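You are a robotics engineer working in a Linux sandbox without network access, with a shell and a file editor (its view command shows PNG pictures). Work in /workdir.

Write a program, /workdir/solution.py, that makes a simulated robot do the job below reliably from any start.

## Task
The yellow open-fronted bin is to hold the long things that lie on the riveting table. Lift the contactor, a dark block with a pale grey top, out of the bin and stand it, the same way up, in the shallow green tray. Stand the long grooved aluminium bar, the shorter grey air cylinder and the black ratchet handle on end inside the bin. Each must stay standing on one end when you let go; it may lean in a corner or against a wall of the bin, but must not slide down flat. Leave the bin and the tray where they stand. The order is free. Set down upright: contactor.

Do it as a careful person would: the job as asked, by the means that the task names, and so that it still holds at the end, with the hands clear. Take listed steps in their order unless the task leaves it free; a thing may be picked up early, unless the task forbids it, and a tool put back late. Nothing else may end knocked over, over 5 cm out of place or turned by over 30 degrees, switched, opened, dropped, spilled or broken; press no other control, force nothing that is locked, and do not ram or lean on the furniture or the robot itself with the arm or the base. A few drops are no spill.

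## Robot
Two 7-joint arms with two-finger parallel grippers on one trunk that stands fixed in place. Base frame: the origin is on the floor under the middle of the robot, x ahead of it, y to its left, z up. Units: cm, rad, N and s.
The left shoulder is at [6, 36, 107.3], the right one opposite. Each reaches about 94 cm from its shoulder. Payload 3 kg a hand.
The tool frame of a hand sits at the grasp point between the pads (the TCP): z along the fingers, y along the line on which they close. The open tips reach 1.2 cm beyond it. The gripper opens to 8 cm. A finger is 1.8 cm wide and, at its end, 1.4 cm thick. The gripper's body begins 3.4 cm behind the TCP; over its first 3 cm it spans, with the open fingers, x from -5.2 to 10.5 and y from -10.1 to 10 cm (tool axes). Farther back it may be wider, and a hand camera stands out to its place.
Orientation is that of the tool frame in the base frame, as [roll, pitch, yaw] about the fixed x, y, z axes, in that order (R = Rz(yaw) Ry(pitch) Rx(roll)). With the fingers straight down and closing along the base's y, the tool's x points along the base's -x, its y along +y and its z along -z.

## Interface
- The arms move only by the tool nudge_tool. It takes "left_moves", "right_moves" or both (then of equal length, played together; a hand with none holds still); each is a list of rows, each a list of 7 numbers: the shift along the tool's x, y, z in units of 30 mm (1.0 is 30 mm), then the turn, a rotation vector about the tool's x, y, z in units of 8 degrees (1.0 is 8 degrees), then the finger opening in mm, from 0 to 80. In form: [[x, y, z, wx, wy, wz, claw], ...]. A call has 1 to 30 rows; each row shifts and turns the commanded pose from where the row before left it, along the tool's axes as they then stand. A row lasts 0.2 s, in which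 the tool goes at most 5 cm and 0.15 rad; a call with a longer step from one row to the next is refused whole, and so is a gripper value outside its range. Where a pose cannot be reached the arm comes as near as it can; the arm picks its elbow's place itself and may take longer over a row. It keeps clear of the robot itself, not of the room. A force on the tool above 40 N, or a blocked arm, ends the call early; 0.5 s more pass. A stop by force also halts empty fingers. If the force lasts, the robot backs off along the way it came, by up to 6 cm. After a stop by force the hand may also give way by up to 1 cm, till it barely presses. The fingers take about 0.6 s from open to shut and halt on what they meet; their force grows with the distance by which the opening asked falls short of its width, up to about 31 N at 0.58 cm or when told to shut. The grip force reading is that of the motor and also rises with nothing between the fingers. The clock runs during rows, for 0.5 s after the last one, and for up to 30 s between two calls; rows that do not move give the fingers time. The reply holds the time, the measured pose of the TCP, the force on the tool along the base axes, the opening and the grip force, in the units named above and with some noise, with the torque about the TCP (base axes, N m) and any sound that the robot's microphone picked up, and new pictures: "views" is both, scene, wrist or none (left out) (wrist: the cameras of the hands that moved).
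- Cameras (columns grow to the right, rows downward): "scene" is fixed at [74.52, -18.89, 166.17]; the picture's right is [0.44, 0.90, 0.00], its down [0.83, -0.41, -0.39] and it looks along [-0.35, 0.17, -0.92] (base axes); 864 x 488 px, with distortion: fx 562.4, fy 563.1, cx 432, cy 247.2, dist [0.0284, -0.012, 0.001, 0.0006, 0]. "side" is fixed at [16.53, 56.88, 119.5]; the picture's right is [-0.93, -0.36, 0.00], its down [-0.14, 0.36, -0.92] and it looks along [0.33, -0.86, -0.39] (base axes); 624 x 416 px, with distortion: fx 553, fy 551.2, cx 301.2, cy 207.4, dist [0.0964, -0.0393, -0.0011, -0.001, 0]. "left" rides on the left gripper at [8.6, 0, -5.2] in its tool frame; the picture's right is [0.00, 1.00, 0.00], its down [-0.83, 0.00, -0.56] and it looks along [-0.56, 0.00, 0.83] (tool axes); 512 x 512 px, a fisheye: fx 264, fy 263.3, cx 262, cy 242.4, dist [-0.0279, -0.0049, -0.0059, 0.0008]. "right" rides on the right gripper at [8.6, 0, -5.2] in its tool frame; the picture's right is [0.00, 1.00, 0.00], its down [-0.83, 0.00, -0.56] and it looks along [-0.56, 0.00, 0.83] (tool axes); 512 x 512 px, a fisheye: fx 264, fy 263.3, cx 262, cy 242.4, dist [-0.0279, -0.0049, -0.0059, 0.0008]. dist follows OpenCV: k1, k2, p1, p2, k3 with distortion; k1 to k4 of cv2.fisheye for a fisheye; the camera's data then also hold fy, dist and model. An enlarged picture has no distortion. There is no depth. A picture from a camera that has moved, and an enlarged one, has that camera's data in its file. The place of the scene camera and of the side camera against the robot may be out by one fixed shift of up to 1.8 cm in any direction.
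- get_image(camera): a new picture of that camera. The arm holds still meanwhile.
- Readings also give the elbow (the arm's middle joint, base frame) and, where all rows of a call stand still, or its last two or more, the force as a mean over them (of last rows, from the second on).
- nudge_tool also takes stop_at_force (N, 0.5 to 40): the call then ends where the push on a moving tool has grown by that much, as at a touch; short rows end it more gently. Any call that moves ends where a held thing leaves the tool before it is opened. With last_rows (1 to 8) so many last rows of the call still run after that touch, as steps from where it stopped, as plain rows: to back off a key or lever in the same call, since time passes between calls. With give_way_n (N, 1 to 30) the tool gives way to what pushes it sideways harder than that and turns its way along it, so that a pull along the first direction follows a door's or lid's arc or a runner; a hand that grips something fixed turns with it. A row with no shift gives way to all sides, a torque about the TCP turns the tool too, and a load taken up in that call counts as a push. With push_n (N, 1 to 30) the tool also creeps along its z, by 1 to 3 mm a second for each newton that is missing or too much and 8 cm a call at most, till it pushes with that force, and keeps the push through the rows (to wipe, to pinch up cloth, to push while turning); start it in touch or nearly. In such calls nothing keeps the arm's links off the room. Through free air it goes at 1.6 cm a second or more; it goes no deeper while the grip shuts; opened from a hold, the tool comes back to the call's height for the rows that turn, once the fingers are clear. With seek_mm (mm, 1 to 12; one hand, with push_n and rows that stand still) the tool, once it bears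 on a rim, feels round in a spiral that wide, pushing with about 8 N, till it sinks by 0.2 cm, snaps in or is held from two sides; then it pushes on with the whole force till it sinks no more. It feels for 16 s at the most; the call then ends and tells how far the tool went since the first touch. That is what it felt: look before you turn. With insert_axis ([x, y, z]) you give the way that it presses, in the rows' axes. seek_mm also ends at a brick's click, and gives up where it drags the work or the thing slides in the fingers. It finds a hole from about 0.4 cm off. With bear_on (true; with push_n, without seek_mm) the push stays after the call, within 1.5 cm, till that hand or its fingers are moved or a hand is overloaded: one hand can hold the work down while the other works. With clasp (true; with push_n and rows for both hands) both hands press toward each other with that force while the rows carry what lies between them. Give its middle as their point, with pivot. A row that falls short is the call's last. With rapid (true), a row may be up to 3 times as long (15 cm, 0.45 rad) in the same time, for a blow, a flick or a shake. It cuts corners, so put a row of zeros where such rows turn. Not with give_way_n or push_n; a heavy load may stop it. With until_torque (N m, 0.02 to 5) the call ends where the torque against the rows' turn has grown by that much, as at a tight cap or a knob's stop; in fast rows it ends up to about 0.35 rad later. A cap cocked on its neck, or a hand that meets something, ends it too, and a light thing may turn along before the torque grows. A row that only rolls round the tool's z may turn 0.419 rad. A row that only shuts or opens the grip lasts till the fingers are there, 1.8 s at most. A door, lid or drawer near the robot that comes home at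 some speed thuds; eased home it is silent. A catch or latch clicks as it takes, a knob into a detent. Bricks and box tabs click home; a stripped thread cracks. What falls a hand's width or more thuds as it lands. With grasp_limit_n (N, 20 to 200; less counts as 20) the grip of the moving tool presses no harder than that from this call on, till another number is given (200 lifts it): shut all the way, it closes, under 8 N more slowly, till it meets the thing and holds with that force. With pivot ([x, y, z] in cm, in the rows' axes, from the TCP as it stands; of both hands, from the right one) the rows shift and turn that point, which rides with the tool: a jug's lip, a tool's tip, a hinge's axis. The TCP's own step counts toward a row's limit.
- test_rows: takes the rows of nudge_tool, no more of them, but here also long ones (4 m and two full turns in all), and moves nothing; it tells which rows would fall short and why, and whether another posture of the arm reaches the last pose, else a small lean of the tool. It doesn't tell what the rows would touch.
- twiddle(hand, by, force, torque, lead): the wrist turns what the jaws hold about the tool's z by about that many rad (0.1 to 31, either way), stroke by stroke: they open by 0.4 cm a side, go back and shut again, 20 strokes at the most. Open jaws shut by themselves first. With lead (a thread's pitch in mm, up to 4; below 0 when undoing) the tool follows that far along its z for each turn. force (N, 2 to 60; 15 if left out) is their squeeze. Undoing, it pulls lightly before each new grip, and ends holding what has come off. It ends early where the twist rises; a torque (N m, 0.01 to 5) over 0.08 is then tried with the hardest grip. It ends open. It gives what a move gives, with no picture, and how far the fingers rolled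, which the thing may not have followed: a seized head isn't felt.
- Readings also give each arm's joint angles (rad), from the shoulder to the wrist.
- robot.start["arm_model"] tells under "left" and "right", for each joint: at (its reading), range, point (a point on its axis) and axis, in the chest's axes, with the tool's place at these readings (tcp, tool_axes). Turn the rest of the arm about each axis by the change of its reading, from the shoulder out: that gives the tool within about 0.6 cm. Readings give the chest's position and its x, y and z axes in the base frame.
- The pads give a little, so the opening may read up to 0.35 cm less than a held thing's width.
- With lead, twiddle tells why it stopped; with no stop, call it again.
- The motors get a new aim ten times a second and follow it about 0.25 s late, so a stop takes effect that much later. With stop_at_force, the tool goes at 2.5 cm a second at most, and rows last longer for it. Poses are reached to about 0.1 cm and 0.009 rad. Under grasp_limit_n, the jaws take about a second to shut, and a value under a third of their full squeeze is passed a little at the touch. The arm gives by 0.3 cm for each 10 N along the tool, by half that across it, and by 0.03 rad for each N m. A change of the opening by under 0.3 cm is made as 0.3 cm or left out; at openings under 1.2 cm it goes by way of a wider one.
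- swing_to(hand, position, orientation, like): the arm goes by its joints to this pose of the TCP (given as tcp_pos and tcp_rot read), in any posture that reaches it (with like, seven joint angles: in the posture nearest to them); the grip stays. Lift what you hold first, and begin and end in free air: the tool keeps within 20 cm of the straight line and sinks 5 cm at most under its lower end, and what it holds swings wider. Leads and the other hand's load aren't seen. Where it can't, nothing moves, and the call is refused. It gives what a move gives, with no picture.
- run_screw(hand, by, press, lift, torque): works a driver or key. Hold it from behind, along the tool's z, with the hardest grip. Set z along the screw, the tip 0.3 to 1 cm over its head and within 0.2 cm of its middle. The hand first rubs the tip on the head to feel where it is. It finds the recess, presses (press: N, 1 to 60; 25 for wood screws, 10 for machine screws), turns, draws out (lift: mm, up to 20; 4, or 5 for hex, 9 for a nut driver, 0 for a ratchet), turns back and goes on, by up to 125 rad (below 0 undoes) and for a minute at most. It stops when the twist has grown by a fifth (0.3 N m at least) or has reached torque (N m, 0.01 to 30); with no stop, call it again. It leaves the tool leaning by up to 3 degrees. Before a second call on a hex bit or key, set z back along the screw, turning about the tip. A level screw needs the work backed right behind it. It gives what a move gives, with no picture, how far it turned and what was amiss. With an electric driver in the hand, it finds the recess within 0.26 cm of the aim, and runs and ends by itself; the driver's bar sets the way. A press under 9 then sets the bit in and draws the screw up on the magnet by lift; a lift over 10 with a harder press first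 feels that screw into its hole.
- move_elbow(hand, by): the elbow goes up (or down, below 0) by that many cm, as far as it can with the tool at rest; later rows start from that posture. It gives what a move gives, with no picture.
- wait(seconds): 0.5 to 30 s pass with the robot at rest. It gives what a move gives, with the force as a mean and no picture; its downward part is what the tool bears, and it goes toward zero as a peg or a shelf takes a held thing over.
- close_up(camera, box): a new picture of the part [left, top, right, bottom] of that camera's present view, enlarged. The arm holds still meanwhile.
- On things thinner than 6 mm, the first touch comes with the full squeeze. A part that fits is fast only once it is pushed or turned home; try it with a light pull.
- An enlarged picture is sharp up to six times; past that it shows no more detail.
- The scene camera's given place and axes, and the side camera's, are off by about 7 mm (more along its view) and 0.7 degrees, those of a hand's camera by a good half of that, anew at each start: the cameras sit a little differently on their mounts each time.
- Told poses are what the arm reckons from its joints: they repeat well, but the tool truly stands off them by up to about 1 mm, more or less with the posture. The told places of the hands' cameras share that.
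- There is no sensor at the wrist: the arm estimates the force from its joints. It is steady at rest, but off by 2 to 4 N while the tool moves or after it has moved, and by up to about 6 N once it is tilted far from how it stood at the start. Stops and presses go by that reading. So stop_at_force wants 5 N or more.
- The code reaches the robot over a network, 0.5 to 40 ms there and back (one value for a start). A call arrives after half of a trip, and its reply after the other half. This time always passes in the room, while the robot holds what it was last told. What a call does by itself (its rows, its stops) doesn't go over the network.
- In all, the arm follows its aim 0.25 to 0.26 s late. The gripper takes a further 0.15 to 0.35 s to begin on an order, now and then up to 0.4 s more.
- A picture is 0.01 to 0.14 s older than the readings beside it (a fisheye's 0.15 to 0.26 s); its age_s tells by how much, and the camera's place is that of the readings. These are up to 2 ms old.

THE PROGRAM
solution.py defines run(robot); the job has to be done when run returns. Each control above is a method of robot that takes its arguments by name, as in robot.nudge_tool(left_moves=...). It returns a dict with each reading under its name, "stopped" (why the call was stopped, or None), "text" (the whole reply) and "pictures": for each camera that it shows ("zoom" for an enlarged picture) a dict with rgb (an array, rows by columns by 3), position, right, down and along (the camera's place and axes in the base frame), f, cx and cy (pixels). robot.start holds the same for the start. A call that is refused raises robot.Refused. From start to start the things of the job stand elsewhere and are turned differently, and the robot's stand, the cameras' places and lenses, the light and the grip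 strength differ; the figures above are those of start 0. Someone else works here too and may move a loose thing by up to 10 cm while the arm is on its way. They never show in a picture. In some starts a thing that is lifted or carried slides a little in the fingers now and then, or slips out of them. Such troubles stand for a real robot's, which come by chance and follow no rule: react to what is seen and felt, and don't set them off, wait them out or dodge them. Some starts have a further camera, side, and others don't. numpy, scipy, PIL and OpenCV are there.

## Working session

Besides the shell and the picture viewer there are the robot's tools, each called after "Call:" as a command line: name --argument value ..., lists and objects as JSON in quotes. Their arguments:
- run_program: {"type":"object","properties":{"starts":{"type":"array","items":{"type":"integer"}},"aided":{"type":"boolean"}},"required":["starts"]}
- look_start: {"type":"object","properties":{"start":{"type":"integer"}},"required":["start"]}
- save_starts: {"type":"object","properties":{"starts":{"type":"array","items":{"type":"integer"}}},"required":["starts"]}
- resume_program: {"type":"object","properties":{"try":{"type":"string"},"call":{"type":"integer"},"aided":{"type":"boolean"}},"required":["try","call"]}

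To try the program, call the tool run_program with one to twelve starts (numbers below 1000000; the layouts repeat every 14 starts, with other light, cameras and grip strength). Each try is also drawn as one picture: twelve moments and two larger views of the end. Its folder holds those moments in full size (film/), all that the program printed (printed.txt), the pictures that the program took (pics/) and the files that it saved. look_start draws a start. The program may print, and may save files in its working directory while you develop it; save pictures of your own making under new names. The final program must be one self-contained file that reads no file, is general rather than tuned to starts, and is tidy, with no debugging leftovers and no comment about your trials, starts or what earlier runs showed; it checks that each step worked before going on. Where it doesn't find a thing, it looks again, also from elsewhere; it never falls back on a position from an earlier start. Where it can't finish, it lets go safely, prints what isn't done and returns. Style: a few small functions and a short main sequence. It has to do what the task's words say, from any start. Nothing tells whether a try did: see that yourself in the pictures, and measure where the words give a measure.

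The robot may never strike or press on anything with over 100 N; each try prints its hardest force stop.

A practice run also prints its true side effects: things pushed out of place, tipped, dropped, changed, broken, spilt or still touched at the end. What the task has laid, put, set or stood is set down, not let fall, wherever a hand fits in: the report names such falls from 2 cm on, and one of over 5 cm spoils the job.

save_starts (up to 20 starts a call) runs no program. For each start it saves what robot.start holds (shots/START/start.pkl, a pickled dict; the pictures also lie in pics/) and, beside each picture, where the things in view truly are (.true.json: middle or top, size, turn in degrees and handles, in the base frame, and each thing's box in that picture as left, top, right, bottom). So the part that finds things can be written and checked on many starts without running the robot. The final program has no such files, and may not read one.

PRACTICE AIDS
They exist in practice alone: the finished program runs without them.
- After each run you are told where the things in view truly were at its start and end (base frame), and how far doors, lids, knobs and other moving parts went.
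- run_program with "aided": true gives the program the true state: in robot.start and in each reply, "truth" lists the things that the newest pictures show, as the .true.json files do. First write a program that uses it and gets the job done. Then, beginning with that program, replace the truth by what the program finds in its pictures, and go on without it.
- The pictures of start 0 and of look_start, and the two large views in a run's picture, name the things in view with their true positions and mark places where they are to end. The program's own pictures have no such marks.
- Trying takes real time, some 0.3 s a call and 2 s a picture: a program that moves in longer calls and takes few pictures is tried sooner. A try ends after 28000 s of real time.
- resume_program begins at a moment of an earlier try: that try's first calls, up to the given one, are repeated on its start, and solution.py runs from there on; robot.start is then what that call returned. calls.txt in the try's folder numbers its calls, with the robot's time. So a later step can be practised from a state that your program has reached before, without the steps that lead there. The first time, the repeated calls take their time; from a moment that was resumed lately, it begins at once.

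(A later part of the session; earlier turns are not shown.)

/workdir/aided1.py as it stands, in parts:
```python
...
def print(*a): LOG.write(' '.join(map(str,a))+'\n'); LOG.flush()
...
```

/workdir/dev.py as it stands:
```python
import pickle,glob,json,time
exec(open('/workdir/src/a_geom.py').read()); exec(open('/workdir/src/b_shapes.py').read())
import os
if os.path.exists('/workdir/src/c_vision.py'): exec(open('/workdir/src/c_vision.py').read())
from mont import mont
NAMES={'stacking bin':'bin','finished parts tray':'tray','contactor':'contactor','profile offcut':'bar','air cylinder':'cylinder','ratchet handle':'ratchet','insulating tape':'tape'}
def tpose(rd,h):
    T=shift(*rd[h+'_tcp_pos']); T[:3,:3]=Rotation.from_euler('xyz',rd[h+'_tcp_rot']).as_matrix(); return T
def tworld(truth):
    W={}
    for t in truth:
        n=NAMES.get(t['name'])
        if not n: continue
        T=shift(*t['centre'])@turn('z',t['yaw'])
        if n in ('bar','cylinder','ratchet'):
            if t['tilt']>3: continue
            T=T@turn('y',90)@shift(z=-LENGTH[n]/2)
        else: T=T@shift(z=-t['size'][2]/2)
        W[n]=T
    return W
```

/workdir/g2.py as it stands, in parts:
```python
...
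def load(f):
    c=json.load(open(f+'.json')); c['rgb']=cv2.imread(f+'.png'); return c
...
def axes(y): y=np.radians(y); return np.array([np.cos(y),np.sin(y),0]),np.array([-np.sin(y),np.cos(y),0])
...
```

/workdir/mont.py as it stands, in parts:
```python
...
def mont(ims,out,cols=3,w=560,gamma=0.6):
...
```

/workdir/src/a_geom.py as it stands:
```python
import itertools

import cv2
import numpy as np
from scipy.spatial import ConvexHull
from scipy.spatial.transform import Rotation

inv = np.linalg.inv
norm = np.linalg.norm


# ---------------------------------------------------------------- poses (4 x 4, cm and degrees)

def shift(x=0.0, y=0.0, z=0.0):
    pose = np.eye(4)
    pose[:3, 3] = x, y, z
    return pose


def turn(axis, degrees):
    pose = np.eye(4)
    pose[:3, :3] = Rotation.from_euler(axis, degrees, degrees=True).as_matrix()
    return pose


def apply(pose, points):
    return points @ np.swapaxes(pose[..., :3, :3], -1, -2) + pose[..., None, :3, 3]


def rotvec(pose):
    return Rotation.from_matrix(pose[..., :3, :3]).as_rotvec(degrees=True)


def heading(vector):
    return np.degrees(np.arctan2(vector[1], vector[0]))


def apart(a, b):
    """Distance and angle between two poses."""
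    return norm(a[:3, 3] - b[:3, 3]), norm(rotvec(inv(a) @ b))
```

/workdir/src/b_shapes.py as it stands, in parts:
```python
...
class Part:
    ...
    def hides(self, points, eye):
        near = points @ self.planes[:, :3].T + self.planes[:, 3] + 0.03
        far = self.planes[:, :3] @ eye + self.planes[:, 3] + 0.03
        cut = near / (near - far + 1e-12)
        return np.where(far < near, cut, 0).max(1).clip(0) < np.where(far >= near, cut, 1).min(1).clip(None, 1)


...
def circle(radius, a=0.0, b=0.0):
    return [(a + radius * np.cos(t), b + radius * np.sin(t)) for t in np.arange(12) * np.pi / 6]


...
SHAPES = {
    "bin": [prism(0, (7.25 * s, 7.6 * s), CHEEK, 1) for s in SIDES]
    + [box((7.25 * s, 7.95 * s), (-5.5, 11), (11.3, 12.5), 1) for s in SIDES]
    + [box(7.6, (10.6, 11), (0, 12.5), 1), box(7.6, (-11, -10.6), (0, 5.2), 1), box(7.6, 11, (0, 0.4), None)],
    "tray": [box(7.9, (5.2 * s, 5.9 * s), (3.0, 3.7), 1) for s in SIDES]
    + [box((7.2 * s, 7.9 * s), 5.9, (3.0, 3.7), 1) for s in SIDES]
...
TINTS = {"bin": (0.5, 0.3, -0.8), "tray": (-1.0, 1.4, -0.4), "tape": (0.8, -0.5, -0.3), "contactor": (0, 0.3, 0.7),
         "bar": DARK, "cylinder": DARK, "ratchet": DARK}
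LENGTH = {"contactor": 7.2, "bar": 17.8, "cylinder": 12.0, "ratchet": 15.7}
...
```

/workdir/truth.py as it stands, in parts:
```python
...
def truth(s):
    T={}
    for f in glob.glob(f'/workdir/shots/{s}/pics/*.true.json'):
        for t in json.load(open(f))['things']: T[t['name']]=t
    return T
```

```bash
cd /workdir && cat aided1.py && cat mont.py g4.py truth.py
```

```text
import pickle, time
import numpy as np
from scipy.spatial import ConvexHull
from scipy.spatial.transform import Rotation as Rot
inv=np.linalg.inv
LOG=open('log.txt','w')
def print(*a): LOG.write(' '.join(map(str,a))+'\n'); LOG.flush()
TABLE=75.0
def shift(x=0,y=0,z=0):
    T=np.eye(4); T[:3,3]=x,y,z; return T
def turn(axis,deg):
    T=np.eye(4); T[:3,:3]=Rot.from_euler(axis,deg,degrees=True).as_matrix(); return T
def apply(T,P): return P@T[:3,:3].T+T[:3,3]
def box(x,y,z): return np.array([(a,b,c) for a in x for b in y for c in z],float)
def pm(a): return (-a,a)
def cheek(s): return np.array([(s*x,y,z) for x in (7.2,7.9) for y,z in ((-11,0),(-11,5.2),(-5.5,12.5),(11,12.5),(11,0))])
SHAPES={'bin':[cheek(1),cheek(-1),box(pm(7.6),(10.6,11),(0,12.5)),box(pm(7.6),(-11,-10.6),(0,5.2))],
 'tray':[box(pm(7.9),(s*5.2,s*5.9),(0,3.7)) for s in pm(1)]+[box((s*7.2,s*7.9),pm(5.9),(0,3.7)) for s in pm(1)],
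 'contactor':[box(pm(2.2),pm(3.5),(0,4.8)),box(pm(2.2),pm(1.85),(4.8,7.2))],
 'bar':[box(pm(1.5),pm(1.5),(0,17.8))],'cylinder':[box(pm(1.35),pm(1.35),(0,9.3)),box(pm(.5),pm(.5),(9.3,12))],
 'ratchet':[box(pm(1.1),pm(1.3),(0,15.6))],'tape':[box(pm(3),pm(3),(0,1.8))]}
PLANES={n:[np.unique(ConvexHull(v).equations.round(6),axis=0) for v in s] for n,s in SHAPES.items()}
def fill(x,y,z,step=1.0):
    g=np.stack(np.meshgrid(*[np.linspace(a,b,int(np.ceil(abs(b-a)/step))+1) for a,b in (x,y,z)],indexing='ij'),-1)
    m=np.ones(g.shape[:3],bool); m[1:-1,1:-1,1:-1]=False
    return g[m]
def ring(r,z): a=np.linspace(0,2*np.pi,int(3*r),endpoint=False); return np.c_[r*np.cos(a),r*np.sin(a),np.full(len(a),z)]
BODY=np.vstack([fill(pm(1.9),pm(10.2),(-3.4,-11)),fill((-5.3,-3.1),pm(1.6),(-4.6,-8.2)),apply(shift(8.5,0,-5.6)@turn('y',-34),fill(pm(1.3),pm(1.3),(0,-2.6))),
   np.linspace((2.7,0,-9),(8,0,-7),6),ring(4.5,-11),ring(9,-12),ring(12,-16.5),ring(14.5,-21),ring(13,-26)])
def hand_points(gap):
    g=gap/2
    return np.vstack([BODY]+[fill(pm(.9),(s*g,s*(g+1.4)),(1.2,-.6)) for s in pm(1)]+[fill(pm(1),(s*(g+.9),s*(g+2.7)),(-1.8,-3.4)) for s in pm(1)])
def clearance(P,world):
    c=P[:,2].min()-TABLE+0.6
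    for n,T in world.items():
        Q=apply(inv(T),P)
        for E in PLANES[n]: c=min(c,(Q@E[:,:3].T+E[:,3]).max(1).min())
    return c
NAMES={'stacking bin':'bin','finished parts tray':'tray','contactor':'contactor','profile offcut':'bar','air cylinder':'cylinder','ratchet handle':'ratchet','insulating tape':'tape'}
LEN={'bar':17.8,'cylinder':12,'ratchet':15.7}
SHOULDER={'left':np.array([6,36,107.3]),'right':np.array([6,-36,107.3])}
DOWN=turn('y',180)
def heading(T):
    y=T[:3,1]; return np.degrees(np.arctan2(-y[0],y[1]))
def wrap(a): return (a+180)%360-180
def bearing(h,T):
    d=T[:3,3]-SHOULDER[h]; return np.degrees(np.arctan2(d[1],d[0]))
def roll(h,T):
    return wrap((heading(T)-bearing(h,T))*(1 if h=='left' else -1)+45)
def unwound(h,T): return (roll(h,T)-45)*(1 if h=='left' else -1)+bearing(h,T)
def between(h,A,B,pivot=np.eye(4),dp=4.0,da=7.5):
    ya,yb=unwound(h,A),unwound(h,B)
    Ra,Rb=(turn('z',-ya)@A)[:3,:3],(turn('z',-yb)@B)[:3,:3]
    rv=Rot.from_matrix(Ra.T@Rb).as_rotvec()
    pa,pb=(A@pivot)[:3,3],(B@pivot)[:3,3]
    ang=np.hypot(yb-ya,np.degrees(np.linalg.norm(rv)))
    n=max(1,int(np.ceil(max((np.linalg.norm(pb-pa)+np.radians(ang)*np.linalg.norm(pivot[:3,3]))/dp,ang/da))))
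    out=[]
    for t in np.arange(1,n+1)/n:
        T=turn('z',ya+t*(yb-ya)); T[:3,:3]=T[:3,:3]@Ra@Rot.from_rotvec(rv*t).as_matrix()
        T[:3,3]=pa+t*(pb-pa)-T[:3,:3]@pivot[:3,3]; out.append(T)
    return out
def rows(A,poses,gap):
    out=[]
    for B in poses:
        D=inv(A)@B; A=B
        out.append([float(v) for v in (*D[:3,3]/3,*Rot.from_matrix(D[:3,:3]).as_rotvec(degrees=True)/8,gap*10)])
    return out
def at_height(T,z): T=T.copy(); T[2,3]=z; return T
def stretch(h,T):
    p=T[:3,3]-21*T[:3,2]; d=SHOULDER[h]+[0,0,20]-p; d-=T[:3,2]*(d@T[:3,2])
    return np.linalg.norm(p+8.8*d/np.linalg.norm(d)-SHOULDER[h])
class Rig:
    def __init__(s,robot): s.robot=robot; s.rd=robot.start; s.world={}; s.log=[]; s.raw={}; s.take(robot.start)
    def take(s,r):
        for t in r.get('truth',[]):
            n=NAMES.get(t['name'])
            if not n: continue
            s.raw[n]=t
            T=shift(*t['centre'])@turn('z',t['yaw'])
            if n in LEN: T=T@turn('y',90)@turn('z',180)@shift(z=-LEN[n]/2)
            else: T=T@shift(z=-t['size'][2]/2)
            if n in LEN and t['size'][2]>5 or t.get('tilt',0)>45 and n in LEN: T=shift(*t['centre'][:2],75.4)
            s.world[n]=T
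        if r.get('pictures') and 'time' in s.rd: s.log.append(dict(rd={k:v for k,v in s.rd.items() if k not in('pictures','truth')},pics=r['pictures'],truth=r.get('truth')))
    def pose(s,h):
        T=shift(*s.rd[h+'_tcp_pos']); T[:3,:3]=Rot.from_euler('xyz',s.rd[h+'_tcp_rot']).as_matrix(); return T
    def play(s,h,poses,gap,**k):
        for i in range(0,len(poses),30):
            s.rd=s.robot.nudge_tool(**{h+'_moves':rows(s.pose(h),poses[i:i+30],gap)},**k)
            if s.rd['stopped']: print('   STOP',s.rd['stopped'],s.rd['time']); return False
        D=inv(poses[-1])@s.pose(h)
        e,a=np.linalg.norm(D[:3,3]),Rot.from_matrix(D[:3,:3]).magnitude()
        if e>.4 or a>.03: print('   SHORT',e,a,s.rd['text'])
        return True
    def go(s,h,way,gap,pivot=np.eye(4),dp=4.0,da=7.5,**k):
        poses=[s.pose(h)]
        for B in way: poses+=between(h,poses[-1],B,pivot,dp,da)
        return s.play(h,poses[1:],gap,**k)
    def say(s,h,tag):
        r=s.rd; print(' ',tag,'t',r['time'],'z',r[h+'_tcp_pos'],'gap',r[h+'_finger_gap'],r[h+'_grasp_force'],'F',r[h+'_contact_force'],'q',np.round(r[h+'_joint angles'],2).tolist(),[l for l in r['text'].split('\n') if 'sound' in l or 'hear' in l])
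    def look(s,c): s.take(s.robot.get_image(camera=c))
    def test(s,h,way):
        poses=[s.pose(h)]
        for B in way: poses+=between(h,poses[-1],B,dp=40,da=45)
        t=time.time()
        try: r=s.robot.test_rows(**{h+'_moves':rows(poses[0],poses[1:],8)})
        except s.robot.Refused as e: print('   refused',e); return False
        ok=not any('fall short' in k for k in r)
        print('   test',len(poses),round(time.time()-t,2),r['text'][:230])
        return ok
    def park(s,h):
        sg=1 if h=='left' else -1
        s.go(h,[at_height(s.pose(h),max(103,s.pose(h)[2,3])),shift(42,sg*42,108)@DOWN],8)
def grasps(name,T):
    if name=='contactor':
        return [(0.02*abs(t-5),T@shift(z=6.5)@turn('z',f)@DOWN@turn('y',t)) for f in (0,180) for t in (2,5,9)]
    out=[]
    ends=[T] if name=='cylinder' else [T,T@shift(z=LEN[name])@turn('x',180)]
    for E in ends:
        for th in (45,35):
            along={'bar':15.6,'cylinder':7.2,'ratchet':14.3}[name]
            G=shift(*(E@shift(z=along))[:2,3],TABLE+1.85)@turn('z',np.degrees(np.arctan2(E[1,2],E[0,2])))@DOWN@turn('y',th)
            out.append((0.03*abs(th-45)+(1 if name=='ratchet' and E is not T else 0),G,E))
    return out
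def goals(name,world):
    if name=='contactor': return [(0.05*np.hypot(x,y),world['tray']@shift(x,y,.3)@turn('z',a)) for a in range(0,360,30) for x in (-2,0,2) for y in (0,)]
    x,y={'bar':(3,4),'ratchet':(-3,4),'cylinder':(0,-6.4)}[name]
    return [(0.02*abs(a),world['bin']@shift(x,y,.4)@turn('z',a-90)) for a in (0,-15,15,-30,30)]
def strain(h,T): return max(0,stretch(h,T)-62)*.1+max(0,abs(roll(h,T))-140)*.03+(100 if stretch(h,T)>72 else 0)
def plan(rig,name):
    others={n:T for n,T in rig.world.items() if n!=name}
    C=[]
    for g in grasps(name,rig.world[name]):
        G=g[1]; T=g[2] if len(g)>2 else rig.world[name]
        c=clearance(apply(G,hand_points(6)),others)
        if c<.3: print('   grasp blocked',round(c,2)); continue
        held=inv(G)@T
        for cg,goal in goals(name,rig.world):
            P=goal@inv(held); pts=apply(P,hand_points(5)); c2=clearance(pts,others)
            if c2<.3: continue
            back=max(0,apply(inv(rig.world['bin']),pts)[:,1].max()-14)*.05
            for h in ('left','right'):
                C.append((g[0]+cg+back+strain(h,G)+strain(h,P)-min(c,1.5)-min(c2,1.5),h,G,P,held,c,c2))
    C.sort(key=lambda c:c[0])
    for cost,h,G,P,held,c,c2 in C[:12]:
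        if cost>50: break
        print('   cand',h,round(cost,2),'clear',round(c,2),round(c2,2),'stretch',round(stretch(h,G)),round(stretch(h,P)),'roll',round(roll(h,G)),round(roll(h,P)))
        H=20 if name=='cylinder' else 14
        if rig.test(h,[at_height(G,100),G,shift(z=H)@G,shift(z=H)@P,P]): return h,G,P,held,H
def run(robot):
    rig=Rig(robot)
    for h in ('left','right'): rig.park(h)
    rig.look('scene')
    for name in ('contactor','ratchet','bar','cylinder'):
      for attempt in range(3):
        print(name,attempt,rig.raw[name])
        p=plan(rig,name)
        if not p: print('NO PLAN',name); break
        h,G,P,held,H=p
        T0=rig.world[name]
        rig.go(h,[at_height(G,100)],6); rig.look(h)
        rig.go(h,[shift(z=9 if name=='contactor' else 5)@G],6); rig.look(h)
        if np.linalg.norm(rig.world[name]-T0)>.4:
            print('  MOVED',rig.raw[name]); rig.park(h); continue
        rig.go(h,[G],6,dp=1.5)
        rig.play(h,[G]*3,0); rig.say(h,'shut'); rig.look(h)
        ok=rig.go(h,[shift(z=H)@G],0,dp=2.5); rig.say(h,'lift'); rig.look(h); print('    ',rig.raw[name], (rig.pose(h)@held@shift(z=LEN.get(name,7.2)/2))[:3,3].round(1))
        if ok: ok=rig.go(h,[shift(z=H)@P],0,pivot=held,dp=3,da=6); rig.say(h,'carry'); rig.look(h); print('    ',rig.raw[name],(rig.pose(h)@held@shift(z=LEN.get(name,7.2)/2))[:3,3].round(1))
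        if ok: ok=rig.go(h,[shift(z=1.5)@P],0,dp=2); rig.say(h,'low'); rig.look(h); print('    ',rig.raw[name],(rig.pose(h)@held@shift(z=LEN.get(name,7.2)/2))[:3,3].round(1))
        if rig.rd[h+'_finger_gap']<.5:
            print('  LOST'); rig.look('scene'); rig.park(h); rig.look('scene'); continue
        rig.go(h,[shift(z=-.7)@P],0,dp=.15,stop_at_force=6); rig.say(h,'touch'); print('    dz',(rig.pose(h)-P)[2,3])
        g=rig.rd[h+'_finger_gap']+(1.8 if name=='cylinder' else 0)
        rig.play(h,[rig.pose(h)]*3,g+2.2); rig.say(h,'open'); rig.look(h); print('    ',rig.raw[name])
        rig.go(h,[rig.pose(h)@shift(z=-4),shift(z=6)@rig.pose(h)@shift(z=-4)] if name in LEN else [shift(z=8)@rig.pose(h)],g+2.2,dp=1.5); rig.look(h)
        rig.park(h); rig.look('scene'); print('    ',rig.raw[name])
        break
    pickle.dump(rig.log,open('log.pkl','wb'))
import sys,cv2,numpy as np
def mont(ims,out,cols=3,w=560,gamma=0.6):
    T=[]
    for im in ims:
        if isinstance(im,str): im=cv2.imread(im)
        h=int(im.shape[0]*w/im.shape[1]); im=cv2.resize(im,(w,h),interpolation=cv2.INTER_CUBIC if im.shape[1]<w else cv2.INTER_AREA)
        T.append((255*(im/255.)**gamma).astype(np.uint8))
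    while len(T)%cols: T.append(np.zeros_like(T[0]))
    R=[]
    for i in range(0,len(T),cols):
        H=max(t.shape[0] for t in T[i:i+cols])
        R.append(np.hstack([np.pad(t,((0,H-t.shape[0]),(0,0),(0,0))) for t in T[i:i+cols]]))
    cv2.imwrite(out,np.vstack(R))
if __name__=='__main__':
    mont(sys.argv[4:],sys.argv[1],int(sys.argv[2]),int(sys.argv[3]))
from dev import *
from lib0 import project
ims=[]
for s,h in ((0,'left'),(1,'right'),(2,'left'),(3,'right'),(4,'left'),(9,'left')):
    S=pickle.load(open(f'shots/{s}/start.pkl','rb')); c=S['pictures'][h]; T=tpose(S,h)
    im=(255*(c['rgb'][:,:,::-1]/255)**.6).astype(np.uint8); k=4
    im=cv2.resize(im,None,fx=k,fy=k,interpolation=cv2.INTER_CUBIC)
    for p in fingers(8):
        for e in p.edges:
            if e[2][0]>.5 or e[3][0]>.5:
                u=((project(c,apply(T,np.array([e[0]-e[1]/2,e[0]+e[1]/2])))+.5)*k-.5).astype(int); cv2.line(im,tuple(u[0]),tuple(u[1]),(0,0,255),1)
    ims.append(np.hstack([im[300*k:440*k,60*k:190*k],im[300*k:440*k,335*k:465*k]]))
mont(ims,'v/a.png',2,840,1)
import json,glob
def truth(s):
    T={}
    for f in glob.glob(f'/workdir/shots/{s}/pics/*.true.json'):
        for t in json.load(open(f))['things']: T[t['name']]=t
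    return T
```

```bash
cd /workdir && python3 mont.py v/a.png 3 600 shots/{0,1,2,3,4,5,6,7,8}/pics/*scene.png; ls shots/0/pics; python3 -c "
import pickle
L=pickle.load(open('runs/008_start5/log.pkl','rb'))
for i,l in enumerate(L): print(i,list(l['pics']),l['rd']['left_tcp_pos'],l['rd']['left_finger_gap'],len(l['truth'] or []))
"
```

```text
000_left.json
000_left.png
000_left.true.json
000_right.json
000_right.png
000_right.true.json
000_scene.json
000_scene.png
000_scene.true.json
000_side.json
000_side.png
000_side.true.json
0 ['scene', 'right', 'left', 'side'] [54.68, 26.64, 101.59] 8.0 11
1 ['scene'] [41.99, 41.95, 107.97] 8.0 6
2 ['left'] [70.84, 10.17, 99.92] 6.0 9
3 ['left'] [70.84, 9.93, 90.98] 6.0 9
4 ['left'] [70.84, 10.0, 81.91] 3.4 10
5 ['left'] [70.77, 9.96, 95.92] 3.4 10
6 ['left'] [67.23, -14.37, 95.68] 3.4 12
7 ['left'] [67.19, -14.3, 83.32] 3.4 11
8 ['left'] [67.15, -14.47, 81.85] 5.6 11
9 ['left'] [67.26, -14.48, 89.85] 5.6 11
10 ['scene'] [41.9, 42.05, 108.02] 8.0 7
11 ['left'] [49.07, -8.35, 99.97] 6.0 9
12 ['left'] [48.88, -8.4, 81.8] 6.0 9
13 ['left'] [49.03, -8.28, 76.9] 2.32 9
14 ['left'] [48.9, -8.32, 90.77] 2.32 9
15 ['left'] [76.58, 8.31, 103.74] 2.32 10
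16 ['left'] [76.67, 8.33, 91.11] 2.32 10
17 ['left'] [76.6, 8.43, 89.67] 4.52 10
18 ['left'] [74.32, 10.75, 97.9] 4.52 10
19 ['scene'] [41.98, 41.9, 108.0] 8.0 7
20 ['left'] [48.31, 11.96, 99.8] 6.0 10
21 ['left'] [48.59, 11.94, 81.87] 6.0 10
22 ['left'] [48.51, 11.92, 76.9] 3.0 10
23 ['left'] [48.4, 11.96, 90.87] 3.0 10
24 ['left'] [72.69, 3.92, 105.02] 3.0 10
25 ['left'] [72.65, 3.82, 92.44] 3.0 10
26 ['left'] [72.62, 3.9, 90.87] 5.2 10
27 ['left'] [70.57, 5.83, 99.65] 5.2 10
28 ['scene'] [41.75, 41.97, 107.94] 8.0 7
29 ['left'] [39.62, -18.52, 99.92] 6.0 8
30 ['left'] [39.5, -18.29, 81.84] 6.0 9
31 ['left'] [39.47, -18.42, 76.94] 2.7 9
32 ['left'] [39.39, -18.38, 96.73] 2.7 8
33 ['left'] [67.28, 13.54, 102.45] 2.7 10
34 ['left'] [67.38, 13.49, 84.08] 2.7 10
35 ['left'] [67.34, 13.49, 82.56] 6.7 10
36 ['left'] [65.34, 15.51, 91.37] 6.7 10
37 ['scene'] [41.96, 42.1, 107.89] 8.0 7
```

View /workdir/v/a.png

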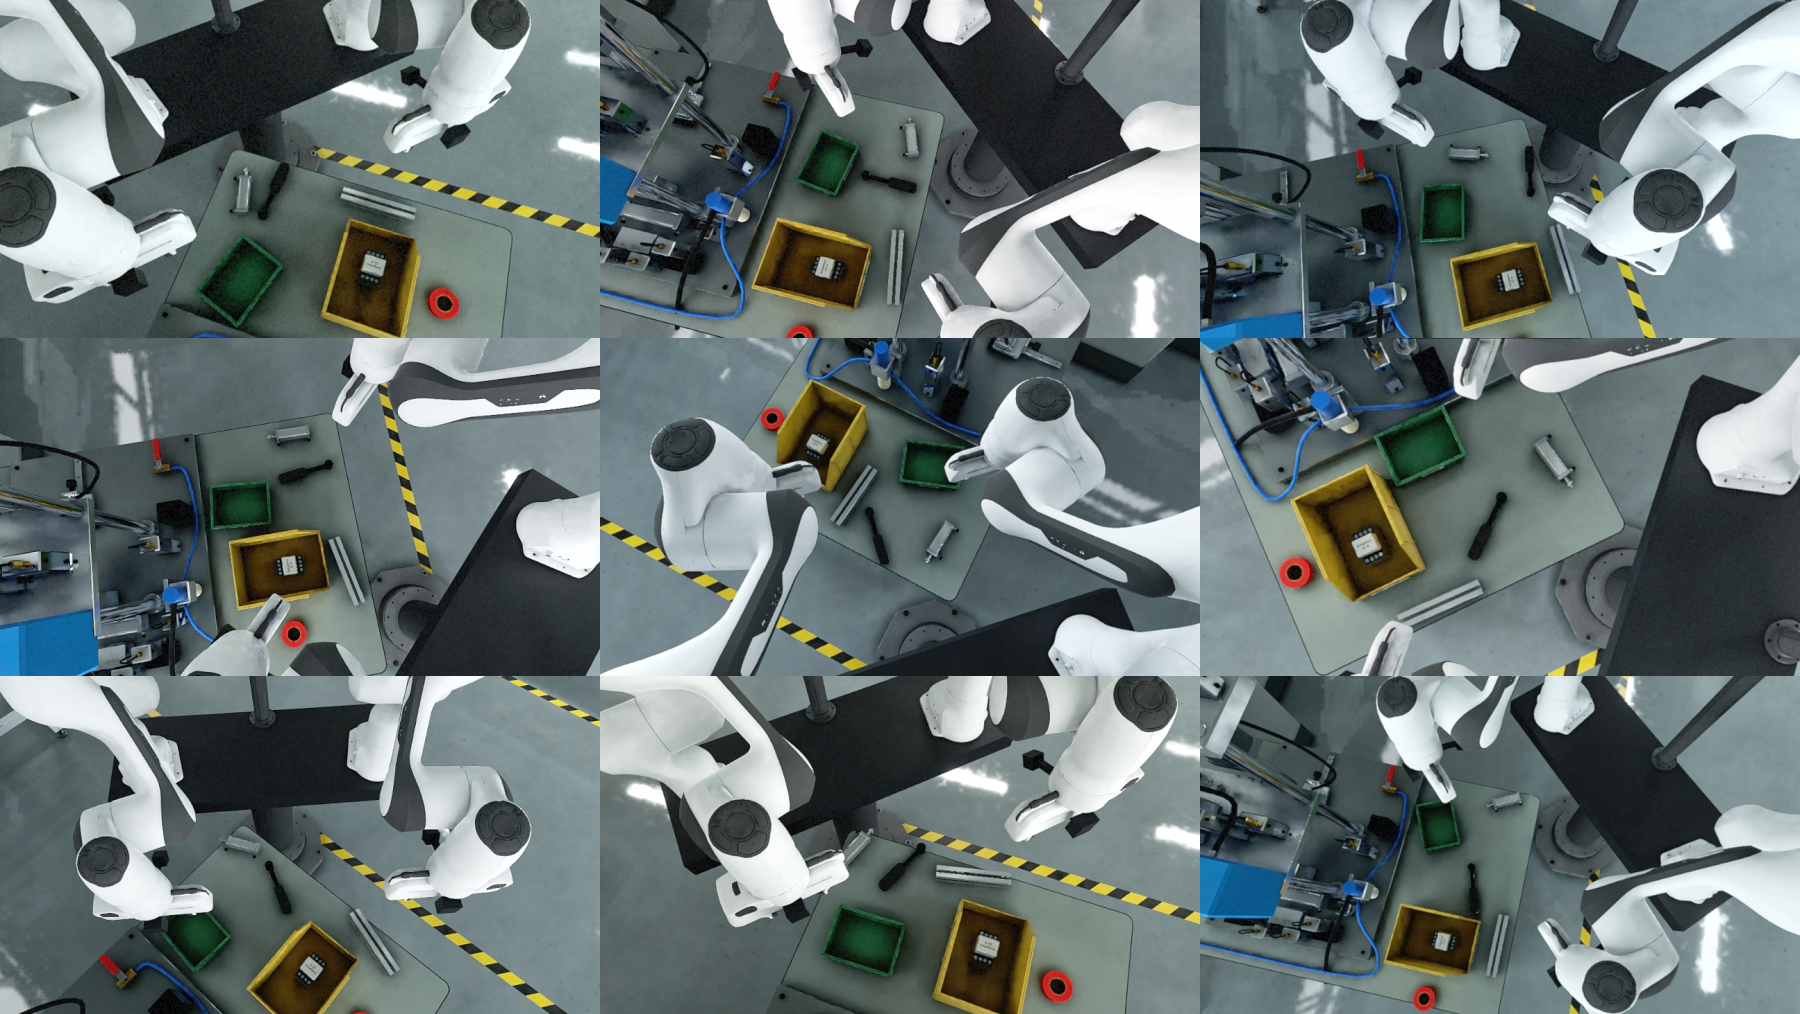

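```bash
cd /workdir && python3 -c "
import pickle
from mont import mont
L=pickle.load(open('runs/008_start5/log.pkl','rb'))
ims=[l['pics']['left']['rgb'][:,:,::-1].copy() for l in L[2:] if 'left' in l['pics']]
mont(ims,'v/a.png',8,250,.6)
c=L[2]['pics']['left']; print({k:v for k,v in c.items() if k!='rgb'})
c=L[1]['pics']['scene']; print({k:v for k,v in c.items() if k!='rgb'})
print(L[0]['rd'].keys()); print(L[0]['rd']['arm_model']['left'])
print(L[2]['truth'][0])
"
```

```text
{'position': array([ 76.37,  15.68, 106.46]), 'right': array([ 0.7065, -0.7077, -0.0017]), 'down': array([-0.64  , -0.64  ,  0.4252]), 'along': array([-0.3021, -0.2993, -0.9051]), 'f': 264.0, 'cx': 262.0, 'cy': 242.4, 'fy': 263.3, 'dist': array([-0.0279, -0.0049, -0.0059,  0.0008]), 'model': 'fisheye', 'age_s': 0.214}
{'position': array([ 43.29,   1.87, 171.17]), 'right': array([-0.9429, -0.333 ,  0.    ]), 'down': array([-0.3315,  0.9387, -0.0952]), 'along': array([ 0.0317, -0.0898, -0.9955]), 'f': 649.9, 'cx': 432.0, 'cy': 247.2, 'fy': 650.7, 'dist': array([ 0.0284, -0.012 ,  0.001 ,  0.0006,  0.    ]), 'model': 'radial', 'age_s': 0.101}
dict_keys(['stopped', 'text', 'time', 'left_tcp_pos', 'left_tcp_rot', 'left_contact_force', 'left_ft_torque', 'left_finger_gap', 'left_grasp_force', 'left_joint angles', 'left_elbow', 'right_tcp_pos', 'right_tcp_rot', 'right_contact_force', 'right_ft_torque', 'right_finger_gap', 'right_grasp_force', 'right_joint angles', 'right_elbow', 'chest position', 'chest axes', 'arm_model'])
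{'at': [0.10699, -0.08674, 0.08203, 2.32251, 0.00873, 0.90635, 0.18204], 'range': [[-2.86234, 2.86234], [-1.72788, 1.72788], [-2.86234, 2.86234], [0.10472, 3.03687], [-2.86234, 2.86234], [-0.57596, 3.12414], [-3.64774, 2.07694]], 'point': [[6.0, 36.0, 0.0], [6.0, 36.0, 0.0], [3.28, 36.29, 31.48], [11.35, 34.75, 32.19], [46.05, 28.24, 14.98], [46.05, 28.24, 14.98], [54.7, 26.64, 4.28]], 'axis': [[0.0, 0.0, -1.0], [0.1068, 0.9943, 0.0], [0.0861, -0.0093, -0.9962], [0.1877, 0.9822, 0.0071], [-0.7736, 0.1433, 0.6172], [0.1824, 0.9832, 0.0002], [0.0007, -0.0003, 1.0]], 'slides': [False, False, False, False, False, False, False], 'tcp': [54.69, 26.64, -5.72], 'tool_axes': [[-1.0, 0.0014, 0.0007], [0.0014, 1.0, 0.0003], [-0.0007, 0.0003, -1.0]]}
{'name': 'contactor', 'centre': [70.8, 10.0, 79.0], 'size': [4.4, 7.2, 7.2], 'yaw': -135.0, 'tilt': 0, 'foot_top_z': [75.4, 82.6]}
```

View /workdir/v/a.png

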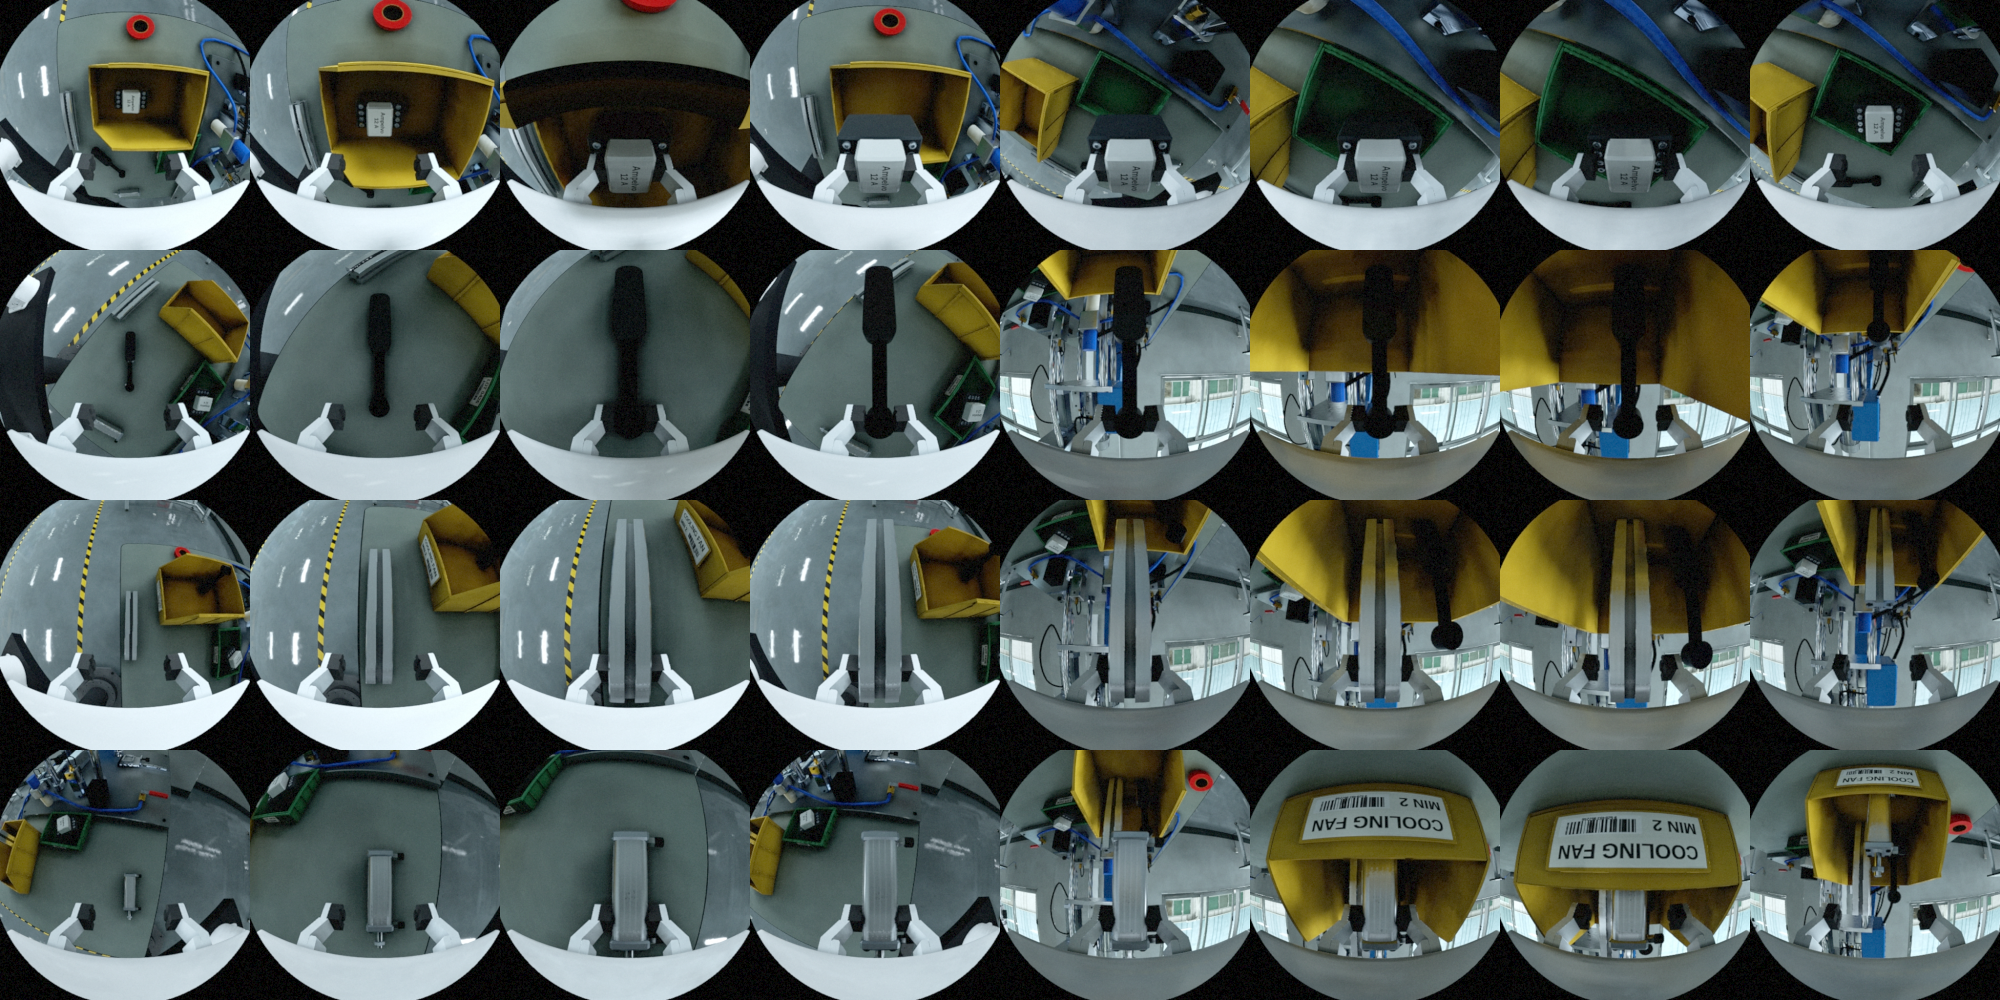

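```bash
cd /workdir && cat > src/c_vision.py <<'EOF'


# ---------------------------------------------------------------- seeing

def blur(image, sigma):
    return cv2.GaussianBlur(image, (0, 0), sigma)


def edge_field(image, tint, grain):
    """Four channels: the edges' direction as a doubled angle, and the rise of the tint along x and y."""
    smooth = np.log(blur(image, grain) + 12)
    gx, gy = (cv2.Sobel(smooth, -1, dx, 1 - dx, scale=grain / 8) for dx in (1, 0))
    tx, ty = gx @ np.float32(tint), gy @ np.float32(tint)
    plain = blur((gx ** 2 + gy ** 2).sum(2), 2.5 * grain) + 3 * 0.02 ** 2
    tinted = np.sqrt(blur(tx ** 2 + ty ** 2, 2.5 * grain) + 0.04 ** 2)
    return np.dstack([(gx ** 2 - gy ** 2).sum(2) / plain, 2 * (gx * gy).sum(2) / plain, tx / tinted, ty / tinted])


def edge_code(step, side):
    """What edge_field reads on an edge that runs along step, with the tint on the given side."""
    x, y = np.moveaxis(step / (norm(step, axis=-1, keepdims=True) + 1e-9), -1, 0)
    return np.stack([y * y - x * x, -2 * x * y, side * y, -side * x], -1)


def outline(parts, pose, eye, blockers=()):
    """The pieces of edge that the eye sees: their middles, steps, tinted sides and weights."""
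    shown = [part for part in parts if part.tone is not None]
    point, step, face_a, face_b = np.concatenate([part.edges for part in shown]).transpose(1, 0, 2)
    tone = np.concatenate([np.full(len(part.edges), part.tone) for part in shown])
    own_eye = apply(inv(pose), eye)[0]
    ray = (own_eye - point) / norm(own_eye - point, axis=1, keepdims=True)
    a, b = (face_a * ray).sum(1) > 0, (face_b * ray).sum(1) > 0
    seen = (a != b) | (a & b & ((face_a * face_b).sum(1) < 0.6))
    across = np.cross(step, ray)
    weight = norm(across, axis=1)
    side = np.sign((across * (face_a + face_b)).sum(1)) * (a != b)
    beyond = point + 0.1 * across * (side / (weight + 1e-9))[:, None] - 30 * ray
    for part in parts:
        seen &= ~part.hides(point + 0.04 * (face_a + face_b), own_eye)
        tone = tone * ~part.hides(beyond, own_eye)
    for others, place in blockers:
        for part in others:
            seen &= ~part.hides(apply(inv(place) @ pose, point), apply(inv(place), eye)[0])
    return point[seen], step[seen], (side * tone)[seen], weight[seen]


class View:
    """A picture with its camera. error is the camera's true place less the told one."""

    def __init__(self, picture, error=(0, 0, 0), blockers=()):
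        self.camera, self.blockers, self.fields = picture, list(blockers), {}
        self.image = picture["rgb"].astype(np.float32)
        self.axes = np.array([picture["right"], picture["down"], picture["along"]])
        self.eye = np.array(picture["position"]) + error

    def project(self, points):
        camera = self.camera
        x, y, z = np.moveaxis((points - self.eye) @ self.axes.T, -1, 0)
        k = camera.get("dist", np.zeros(5))
        if camera.get("model") == "fisheye":
            radius = np.hypot(x, y) + 1e-9
            angle = np.arctan2(radius, z)
            scale = np.where(angle < 1.05, angle * np.polyval([*k[3::-1], 1], angle ** 2), 9) / radius
            u, v = x * scale, y * scale
        else:
            x, y = x / z.clip(1), y / z.clip(1)
            r2 = (x * x + y * y).clip(0, 2)
            scale = np.polyval([k[4], k[1], k[0], 1], r2)
            u = x * scale + 2 * k[2] * x * y + k[3] * (r2 + 2 * x * x)
            v = y * scale + 2 * k[3] * x * y + k[2] * (r2 + 2 * y * y)
        return np.float32(np.stack([camera["f"] * u + camera["cx"], camera.get("fy", camera["f"]) * v + camera["cy"]], -1))

    def shows(self, points):
        pixels = self.project(points)
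        return ((pixels > 2) & (pixels < np.array(self.image.shape[1::-1]) - 3)).all(-1)

    def field(self, tint, grain, spread):
        if (tint, grain) not in self.fields:
            self.fields[tint, grain] = edge_field(self.image, tint, grain)
        return blur(self.fields[tint, grain], spread) if spread > 0.5 else self.fields[tint, grain]

    def fit(self, parts, tint, pose, moves, reach, blockers=()):
        """Shift and turn the pose, by moves(offsets), till the shape lies on the picture's edges."""
        scale = self.camera["f"] / norm(apply(pose, np.mean([part.corners.mean(0) for part in parts], 0)) - self.eye)
        grain = max(0.8, round(0.07 * scale, 1))
        offsets = np.array(list(itertools.product(np.linspace(-1, 1, 5), repeat=3)))
        for level in itertools.count():
            if level % 2 == 0:
                point, step, side, weight = outline(parts, pose, self.eye, [*self.blockers, *blockers])
                weight = weight * self.shows(apply(pose, point))
                if weight.sum() < 3:
                    return 0.0, pose
            poses = moves(pose, offsets * reach)
            start, end = self.project(apply(poses, point - step / 2)), self.project(apply(poses, point + step / 2))
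            read = cv2.remap(self.field(tint, grain, 0.2 * reach * scale), (start + end) / 2, None, cv2.INTER_LINEAR)
            scores = (read * edge_code(end - start, side)).sum(2) @ weight / (weight @ (1 + abs(side)) + 5)
            pose, reach = poses[scores.argmax()], reach * 0.55
            if reach < 0.06:
                return scores.max(), pose

    def search(self, name, rest, centre, reach, count):
        """Likely poses of a thing that rests like this somewhere round centre, the best first."""
        cell, half = 0.3, 48
        corners = apply(rest, np.concatenate([part.corners for part in SHAPES[name] if part.tone is not None]))
        level = corners[:, 2].max() - 0.5
        line = np.arange(-reach - half * cell, reach + half * cell, cell)
        ground = np.stack(np.broadcast_arrays(centre[0] + line, centre[1] + line[:, None], level), -1)
        flat = cv2.remap(self.image, self.project(ground), None, cv2.INTER_LINEAR, borderMode=cv2.BORDER_REPLICATE)
        field = cv2.split(blur(edge_field(flat, TINTS[name], 0.7), 0.8) * self.shows(ground)[..., None].astype("f"))
        point, step, side, weight = outline(SHAPES[name], rest, np.array([0.0, 0.0, 5000.0]))
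        weight = weight * (apply(rest, point)[:, 2] > level - 2.4)
        found = []
        for yaw in range(0, 360, 5):
            pose = turn("z", yaw) @ rest
            column, row = np.round(apply(pose, point)[:, :2] / cell).astype(int).T + half
            kernel = np.zeros((2 * half + 1, 2 * half + 1, 4), np.float32)
            np.add.at(kernel, (row, column), edge_code((step @ pose[:3, :3].T)[:, :2], -side) * weight[:, None])
            score = sum(cv2.filter2D(f, -1, k) for f, k in zip(field, cv2.split(kernel)) if k.any())
            score = score[half:-half, half:-half].copy()
            for _ in range(3):
                _, best, _, (i, j) = cv2.minMaxLoc(score)
                cv2.circle(score, (i, j), 10, 0, -1)
                found.append((best, shift(*ground[j + half, i + half, :2]) @ pose))
        poses = []
        for _, pose in sorted(found, key=lambda item: -item[0]):
            if len(poses) < count and all(apart(pose, other)[0] > 2.5 or apart(pose, other)[1] > 25 for other in poses):
                poses.append(pose)
        return poses


def spin(axis, degrees):
    poses = np.tile(np.eye(4), (len(degrees), 1, 1))
    poses[:, :3, :3] = Rotation.from_rotvec(np.outer(degrees, np.eye(3)[axis]), degrees=True).as_matrix()
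    return poses


def sliding(name):
    """The moves of a thing on level ground."""
    def moves(pose, offsets):
        middle = shift(*centre_of(name, pose))
        steps = spin(2, 7 * offsets[:, 2])
        steps[:, :2, 3] = offsets[:, :2]
        return middle @ steps @ inv(middle) @ pose
    return moves


def centre_of(name, pose):
    return (pose @ shift(z=LENGTH.get(name, 0) / 2))[:3, 3]


def resting(name, floor):
    """The ways in which a thing lies on a floor, with its middle over the origin."""
    if name not in LONG:
        return [shift(z=floor)]
    height = {"bar": 1.5, "cylinder": 1.4, "ratchet": 1.1}[name]
    return [shift(z=floor + height) @ turn("y", 90) @ turn("z", roll) @ shift(z=-LENGTH[name] / 2)
            for roll in ((0, 180, 90) if name == "cylinder" else (0,))]
EOF
cat >> src/b_shapes.py <<'EOF'
LONG = ("bar", "ratchet", "cylinder")
TABLE = 75.0
EOF
cat > t1.py <<'EOF'
from dev import *
from truth import truth
import sys
def draw(im,V,parts,pose,col,k=1,blockers=()):
    p,st,side,w=outline(parts,pose,V.eye,blockers)
    a=(V.project(apply(pose,p-st/2))+.5)*k-.5; b=(V.project(apply(pose,p+st/2))+.5)*k-.5
    for u,v,s in zip(a,b,side):
        if abs(u).max()<1e4 and abs(v).max()<1e4: cv2.line(im,tuple((u*8).astype(int)),tuple((v*8).astype(int)),col if s==0 else (255,0,255),1,cv2.LINE_AA,3)
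def bgr(c,k=1): return cv2.resize((255*(c['rgb'][:,:,::-1]/255)**.6).astype(np.uint8),None,fx=k,fy=k,interpolation=cv2.INTER_CUBIC)
if __name__=='__main__':
  for s in map(int,sys.argv[1:]):
    S=pickle.load(open(f'shots/{s}/start.pkl','rb')); W=tworld(truth(s).values()); V=View(S['pictures']['scene'])
    out=[]; t=time.time()
    for n in SHAPES:
        rest=resting(n,TABLE+(.4 if n=='contactor' else 0))[0]
        C=[V.fit(SHAPES[n],TINTS[n],p,sliding(n),.8) for p in V.search(n,rest,(58,0),42,6)]
        if n not in W: out.append(f'{n[:4]} ?? {max(c[0] for c in C):.2f}'); continue
        good=[norm(centre_of(n,p)-centre_of(n,W[n]))<3 and (apart(p,W[n])[1]<15 or n in('bar','tray','contactor','tape')) for _,p in C]
        g=max([c[0] for c,k in zip(C,good) if k],default=0); b=max([c[0] for c,k in zip(C,good) if not k],default=0)
        out.append(f'{n[:4]} {g:.2f}/{b:.2f}'+('!' if g<=b else ' '))
    print(s,*out,round(time.time()-t,1))
EOF
python3 t1.py 0 1 2 3 4 5 6 7 8 9 10 11 12 13 14 15 16 17 18 19
```

```text
0 bin 1.17/1.00  tray 1.26/0.62  tape 1.18/0.00  cont 1.10/0.45  bar 1.24/0.00  cyli 0.93/0.61  ratc 1.19/0.59  12.4
1 bin 1.03/0.75  tray 0.98/0.60  tape 0.00/0.49! cont 1.02/0.79  bar 1.95/1.60  cyli 0.88/0.70  ratc 1.34/0.77  11.7
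2 bin 1.05/0.86  tray 1.32/0.67  tape 0.00/0.35! cont 1.25/0.45  bar 1.30/0.79  cyli 0.77/0.52  ratc 1.42/0.68  11.7
3 bin 0.89/0.83  tray 0.95/0.64  tape 1.10/0.00  cont 1.13/0.55  bar 1.86/1.53  cyli 0.78/0.61  ratc 1.32/0.69  12.4
4 bin 0.81/0.52  tray 0.95/0.60  tape 1.08/0.00  cont 1.08/0.31  bar 1.37/0.78  cyli 1.02/0.72  ratc 1.53/0.72  13.7
5 bin 0.91/0.52  tray 1.25/0.64  tape 1.25/0.00  cont 1.04/0.56  bar 1.85/0.72  cyli 0.90/0.63  ratc 1.46/0.67  13.3
6 bin 1.01/0.79  tray 0.72/0.57  tape 0.00/0.53! cont 1.16/0.71  bar 1.28/1.04  cyli 0.87/0.63  ratc 1.59/0.76  12.7
7 bin 1.04/0.87  tray 0.89/0.43  tape 1.18/0.00  cont 1.00/0.39  bar 1.22/1.14  cyli 0.63/0.36  ratc 1.33/0.62  13.3
8 bin 1.14/0.91  tray 1.03/0.52  tape ?? 1.26 cont 1.01/0.50  bar 1.73/0.00  cyli 0.82/0.58  ratc 0.99/0.69  12.8
9 bin 1.02/0.85  tray 0.92/0.58  tape 1.07/0.00  cont 0.99/0.48  bar 1.62/0.00  cyli 0.88/0.61  ratc 1.27/0.85  11.8
10 bin 1.05/0.92  tray 1.12/0.61  tape 0.00/1.24! cont 1.27/0.57  bar 0.00/1.82! cyli 0.76/0.60  ratc 1.55/0.73  11.7
11 bin 1.00/0.58  tray 0.95/0.46  tape ?? 0.76 cont 0.95/0.61  bar 1.16/1.02  cyli 0.90/0.72  ratc 1.23/0.69  11.8
12 bin 1.03/0.76  tray 0.00/1.03! tape 0.00/0.39! cont 0.00/1.04! bar 1.94/0.95  cyli 0.93/0.74  ratc 1.36/0.64  12.0
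13 bin 0.97/0.73  tray 1.22/0.70  tape 0.00/0.29! cont 1.07/0.53  bar 1.21/1.06  cyli 0.83/0.56  ratc 1.21/0.68  13.0
14 bin 1.03/0.76  tray 1.02/0.60  tape 1.17/0.00  cont 0.96/0.52  bar 0.00/0.78! cyli 0.82/0.62  ratc 1.33/0.63  12.8
15 bin 1.00/0.56  tray 1.23/0.00  tape ?? 1.29 cont 1.18/0.53  bar 1.34/0.00  cyli 0.97/0.68  ratc 1.40/0.59  12.7
16 bin 1.06/0.63  tray 0.83/0.49  tape 0.57/0.00  cont 1.07/0.43  bar 1.66/0.00  cyli 0.87/0.61  ratc 1.47/0.81  13.3
17 bin 0.91/0.76  tray 1.37/0.78  tape 1.28/0.00  cont 1.06/0.51  bar 1.62/0.81  cyli 0.94/0.67  ratc 1.24/0.60  13.2
18 bin 0.97/0.90  tray 1.17/0.54  tape ?? 0.36 cont 1.05/0.50  bar 1.66/0.00  cyli 0.89/0.63  ratc 1.39/0.79  12.6
19 bin 1.04/0.58  tray 0.59/0.50  tape 0.00/0.69! cont 0.92/0.51  bar 1.79/1.37  cyli 0.92/0.69  ratc 1.21/0.75  12.4
```

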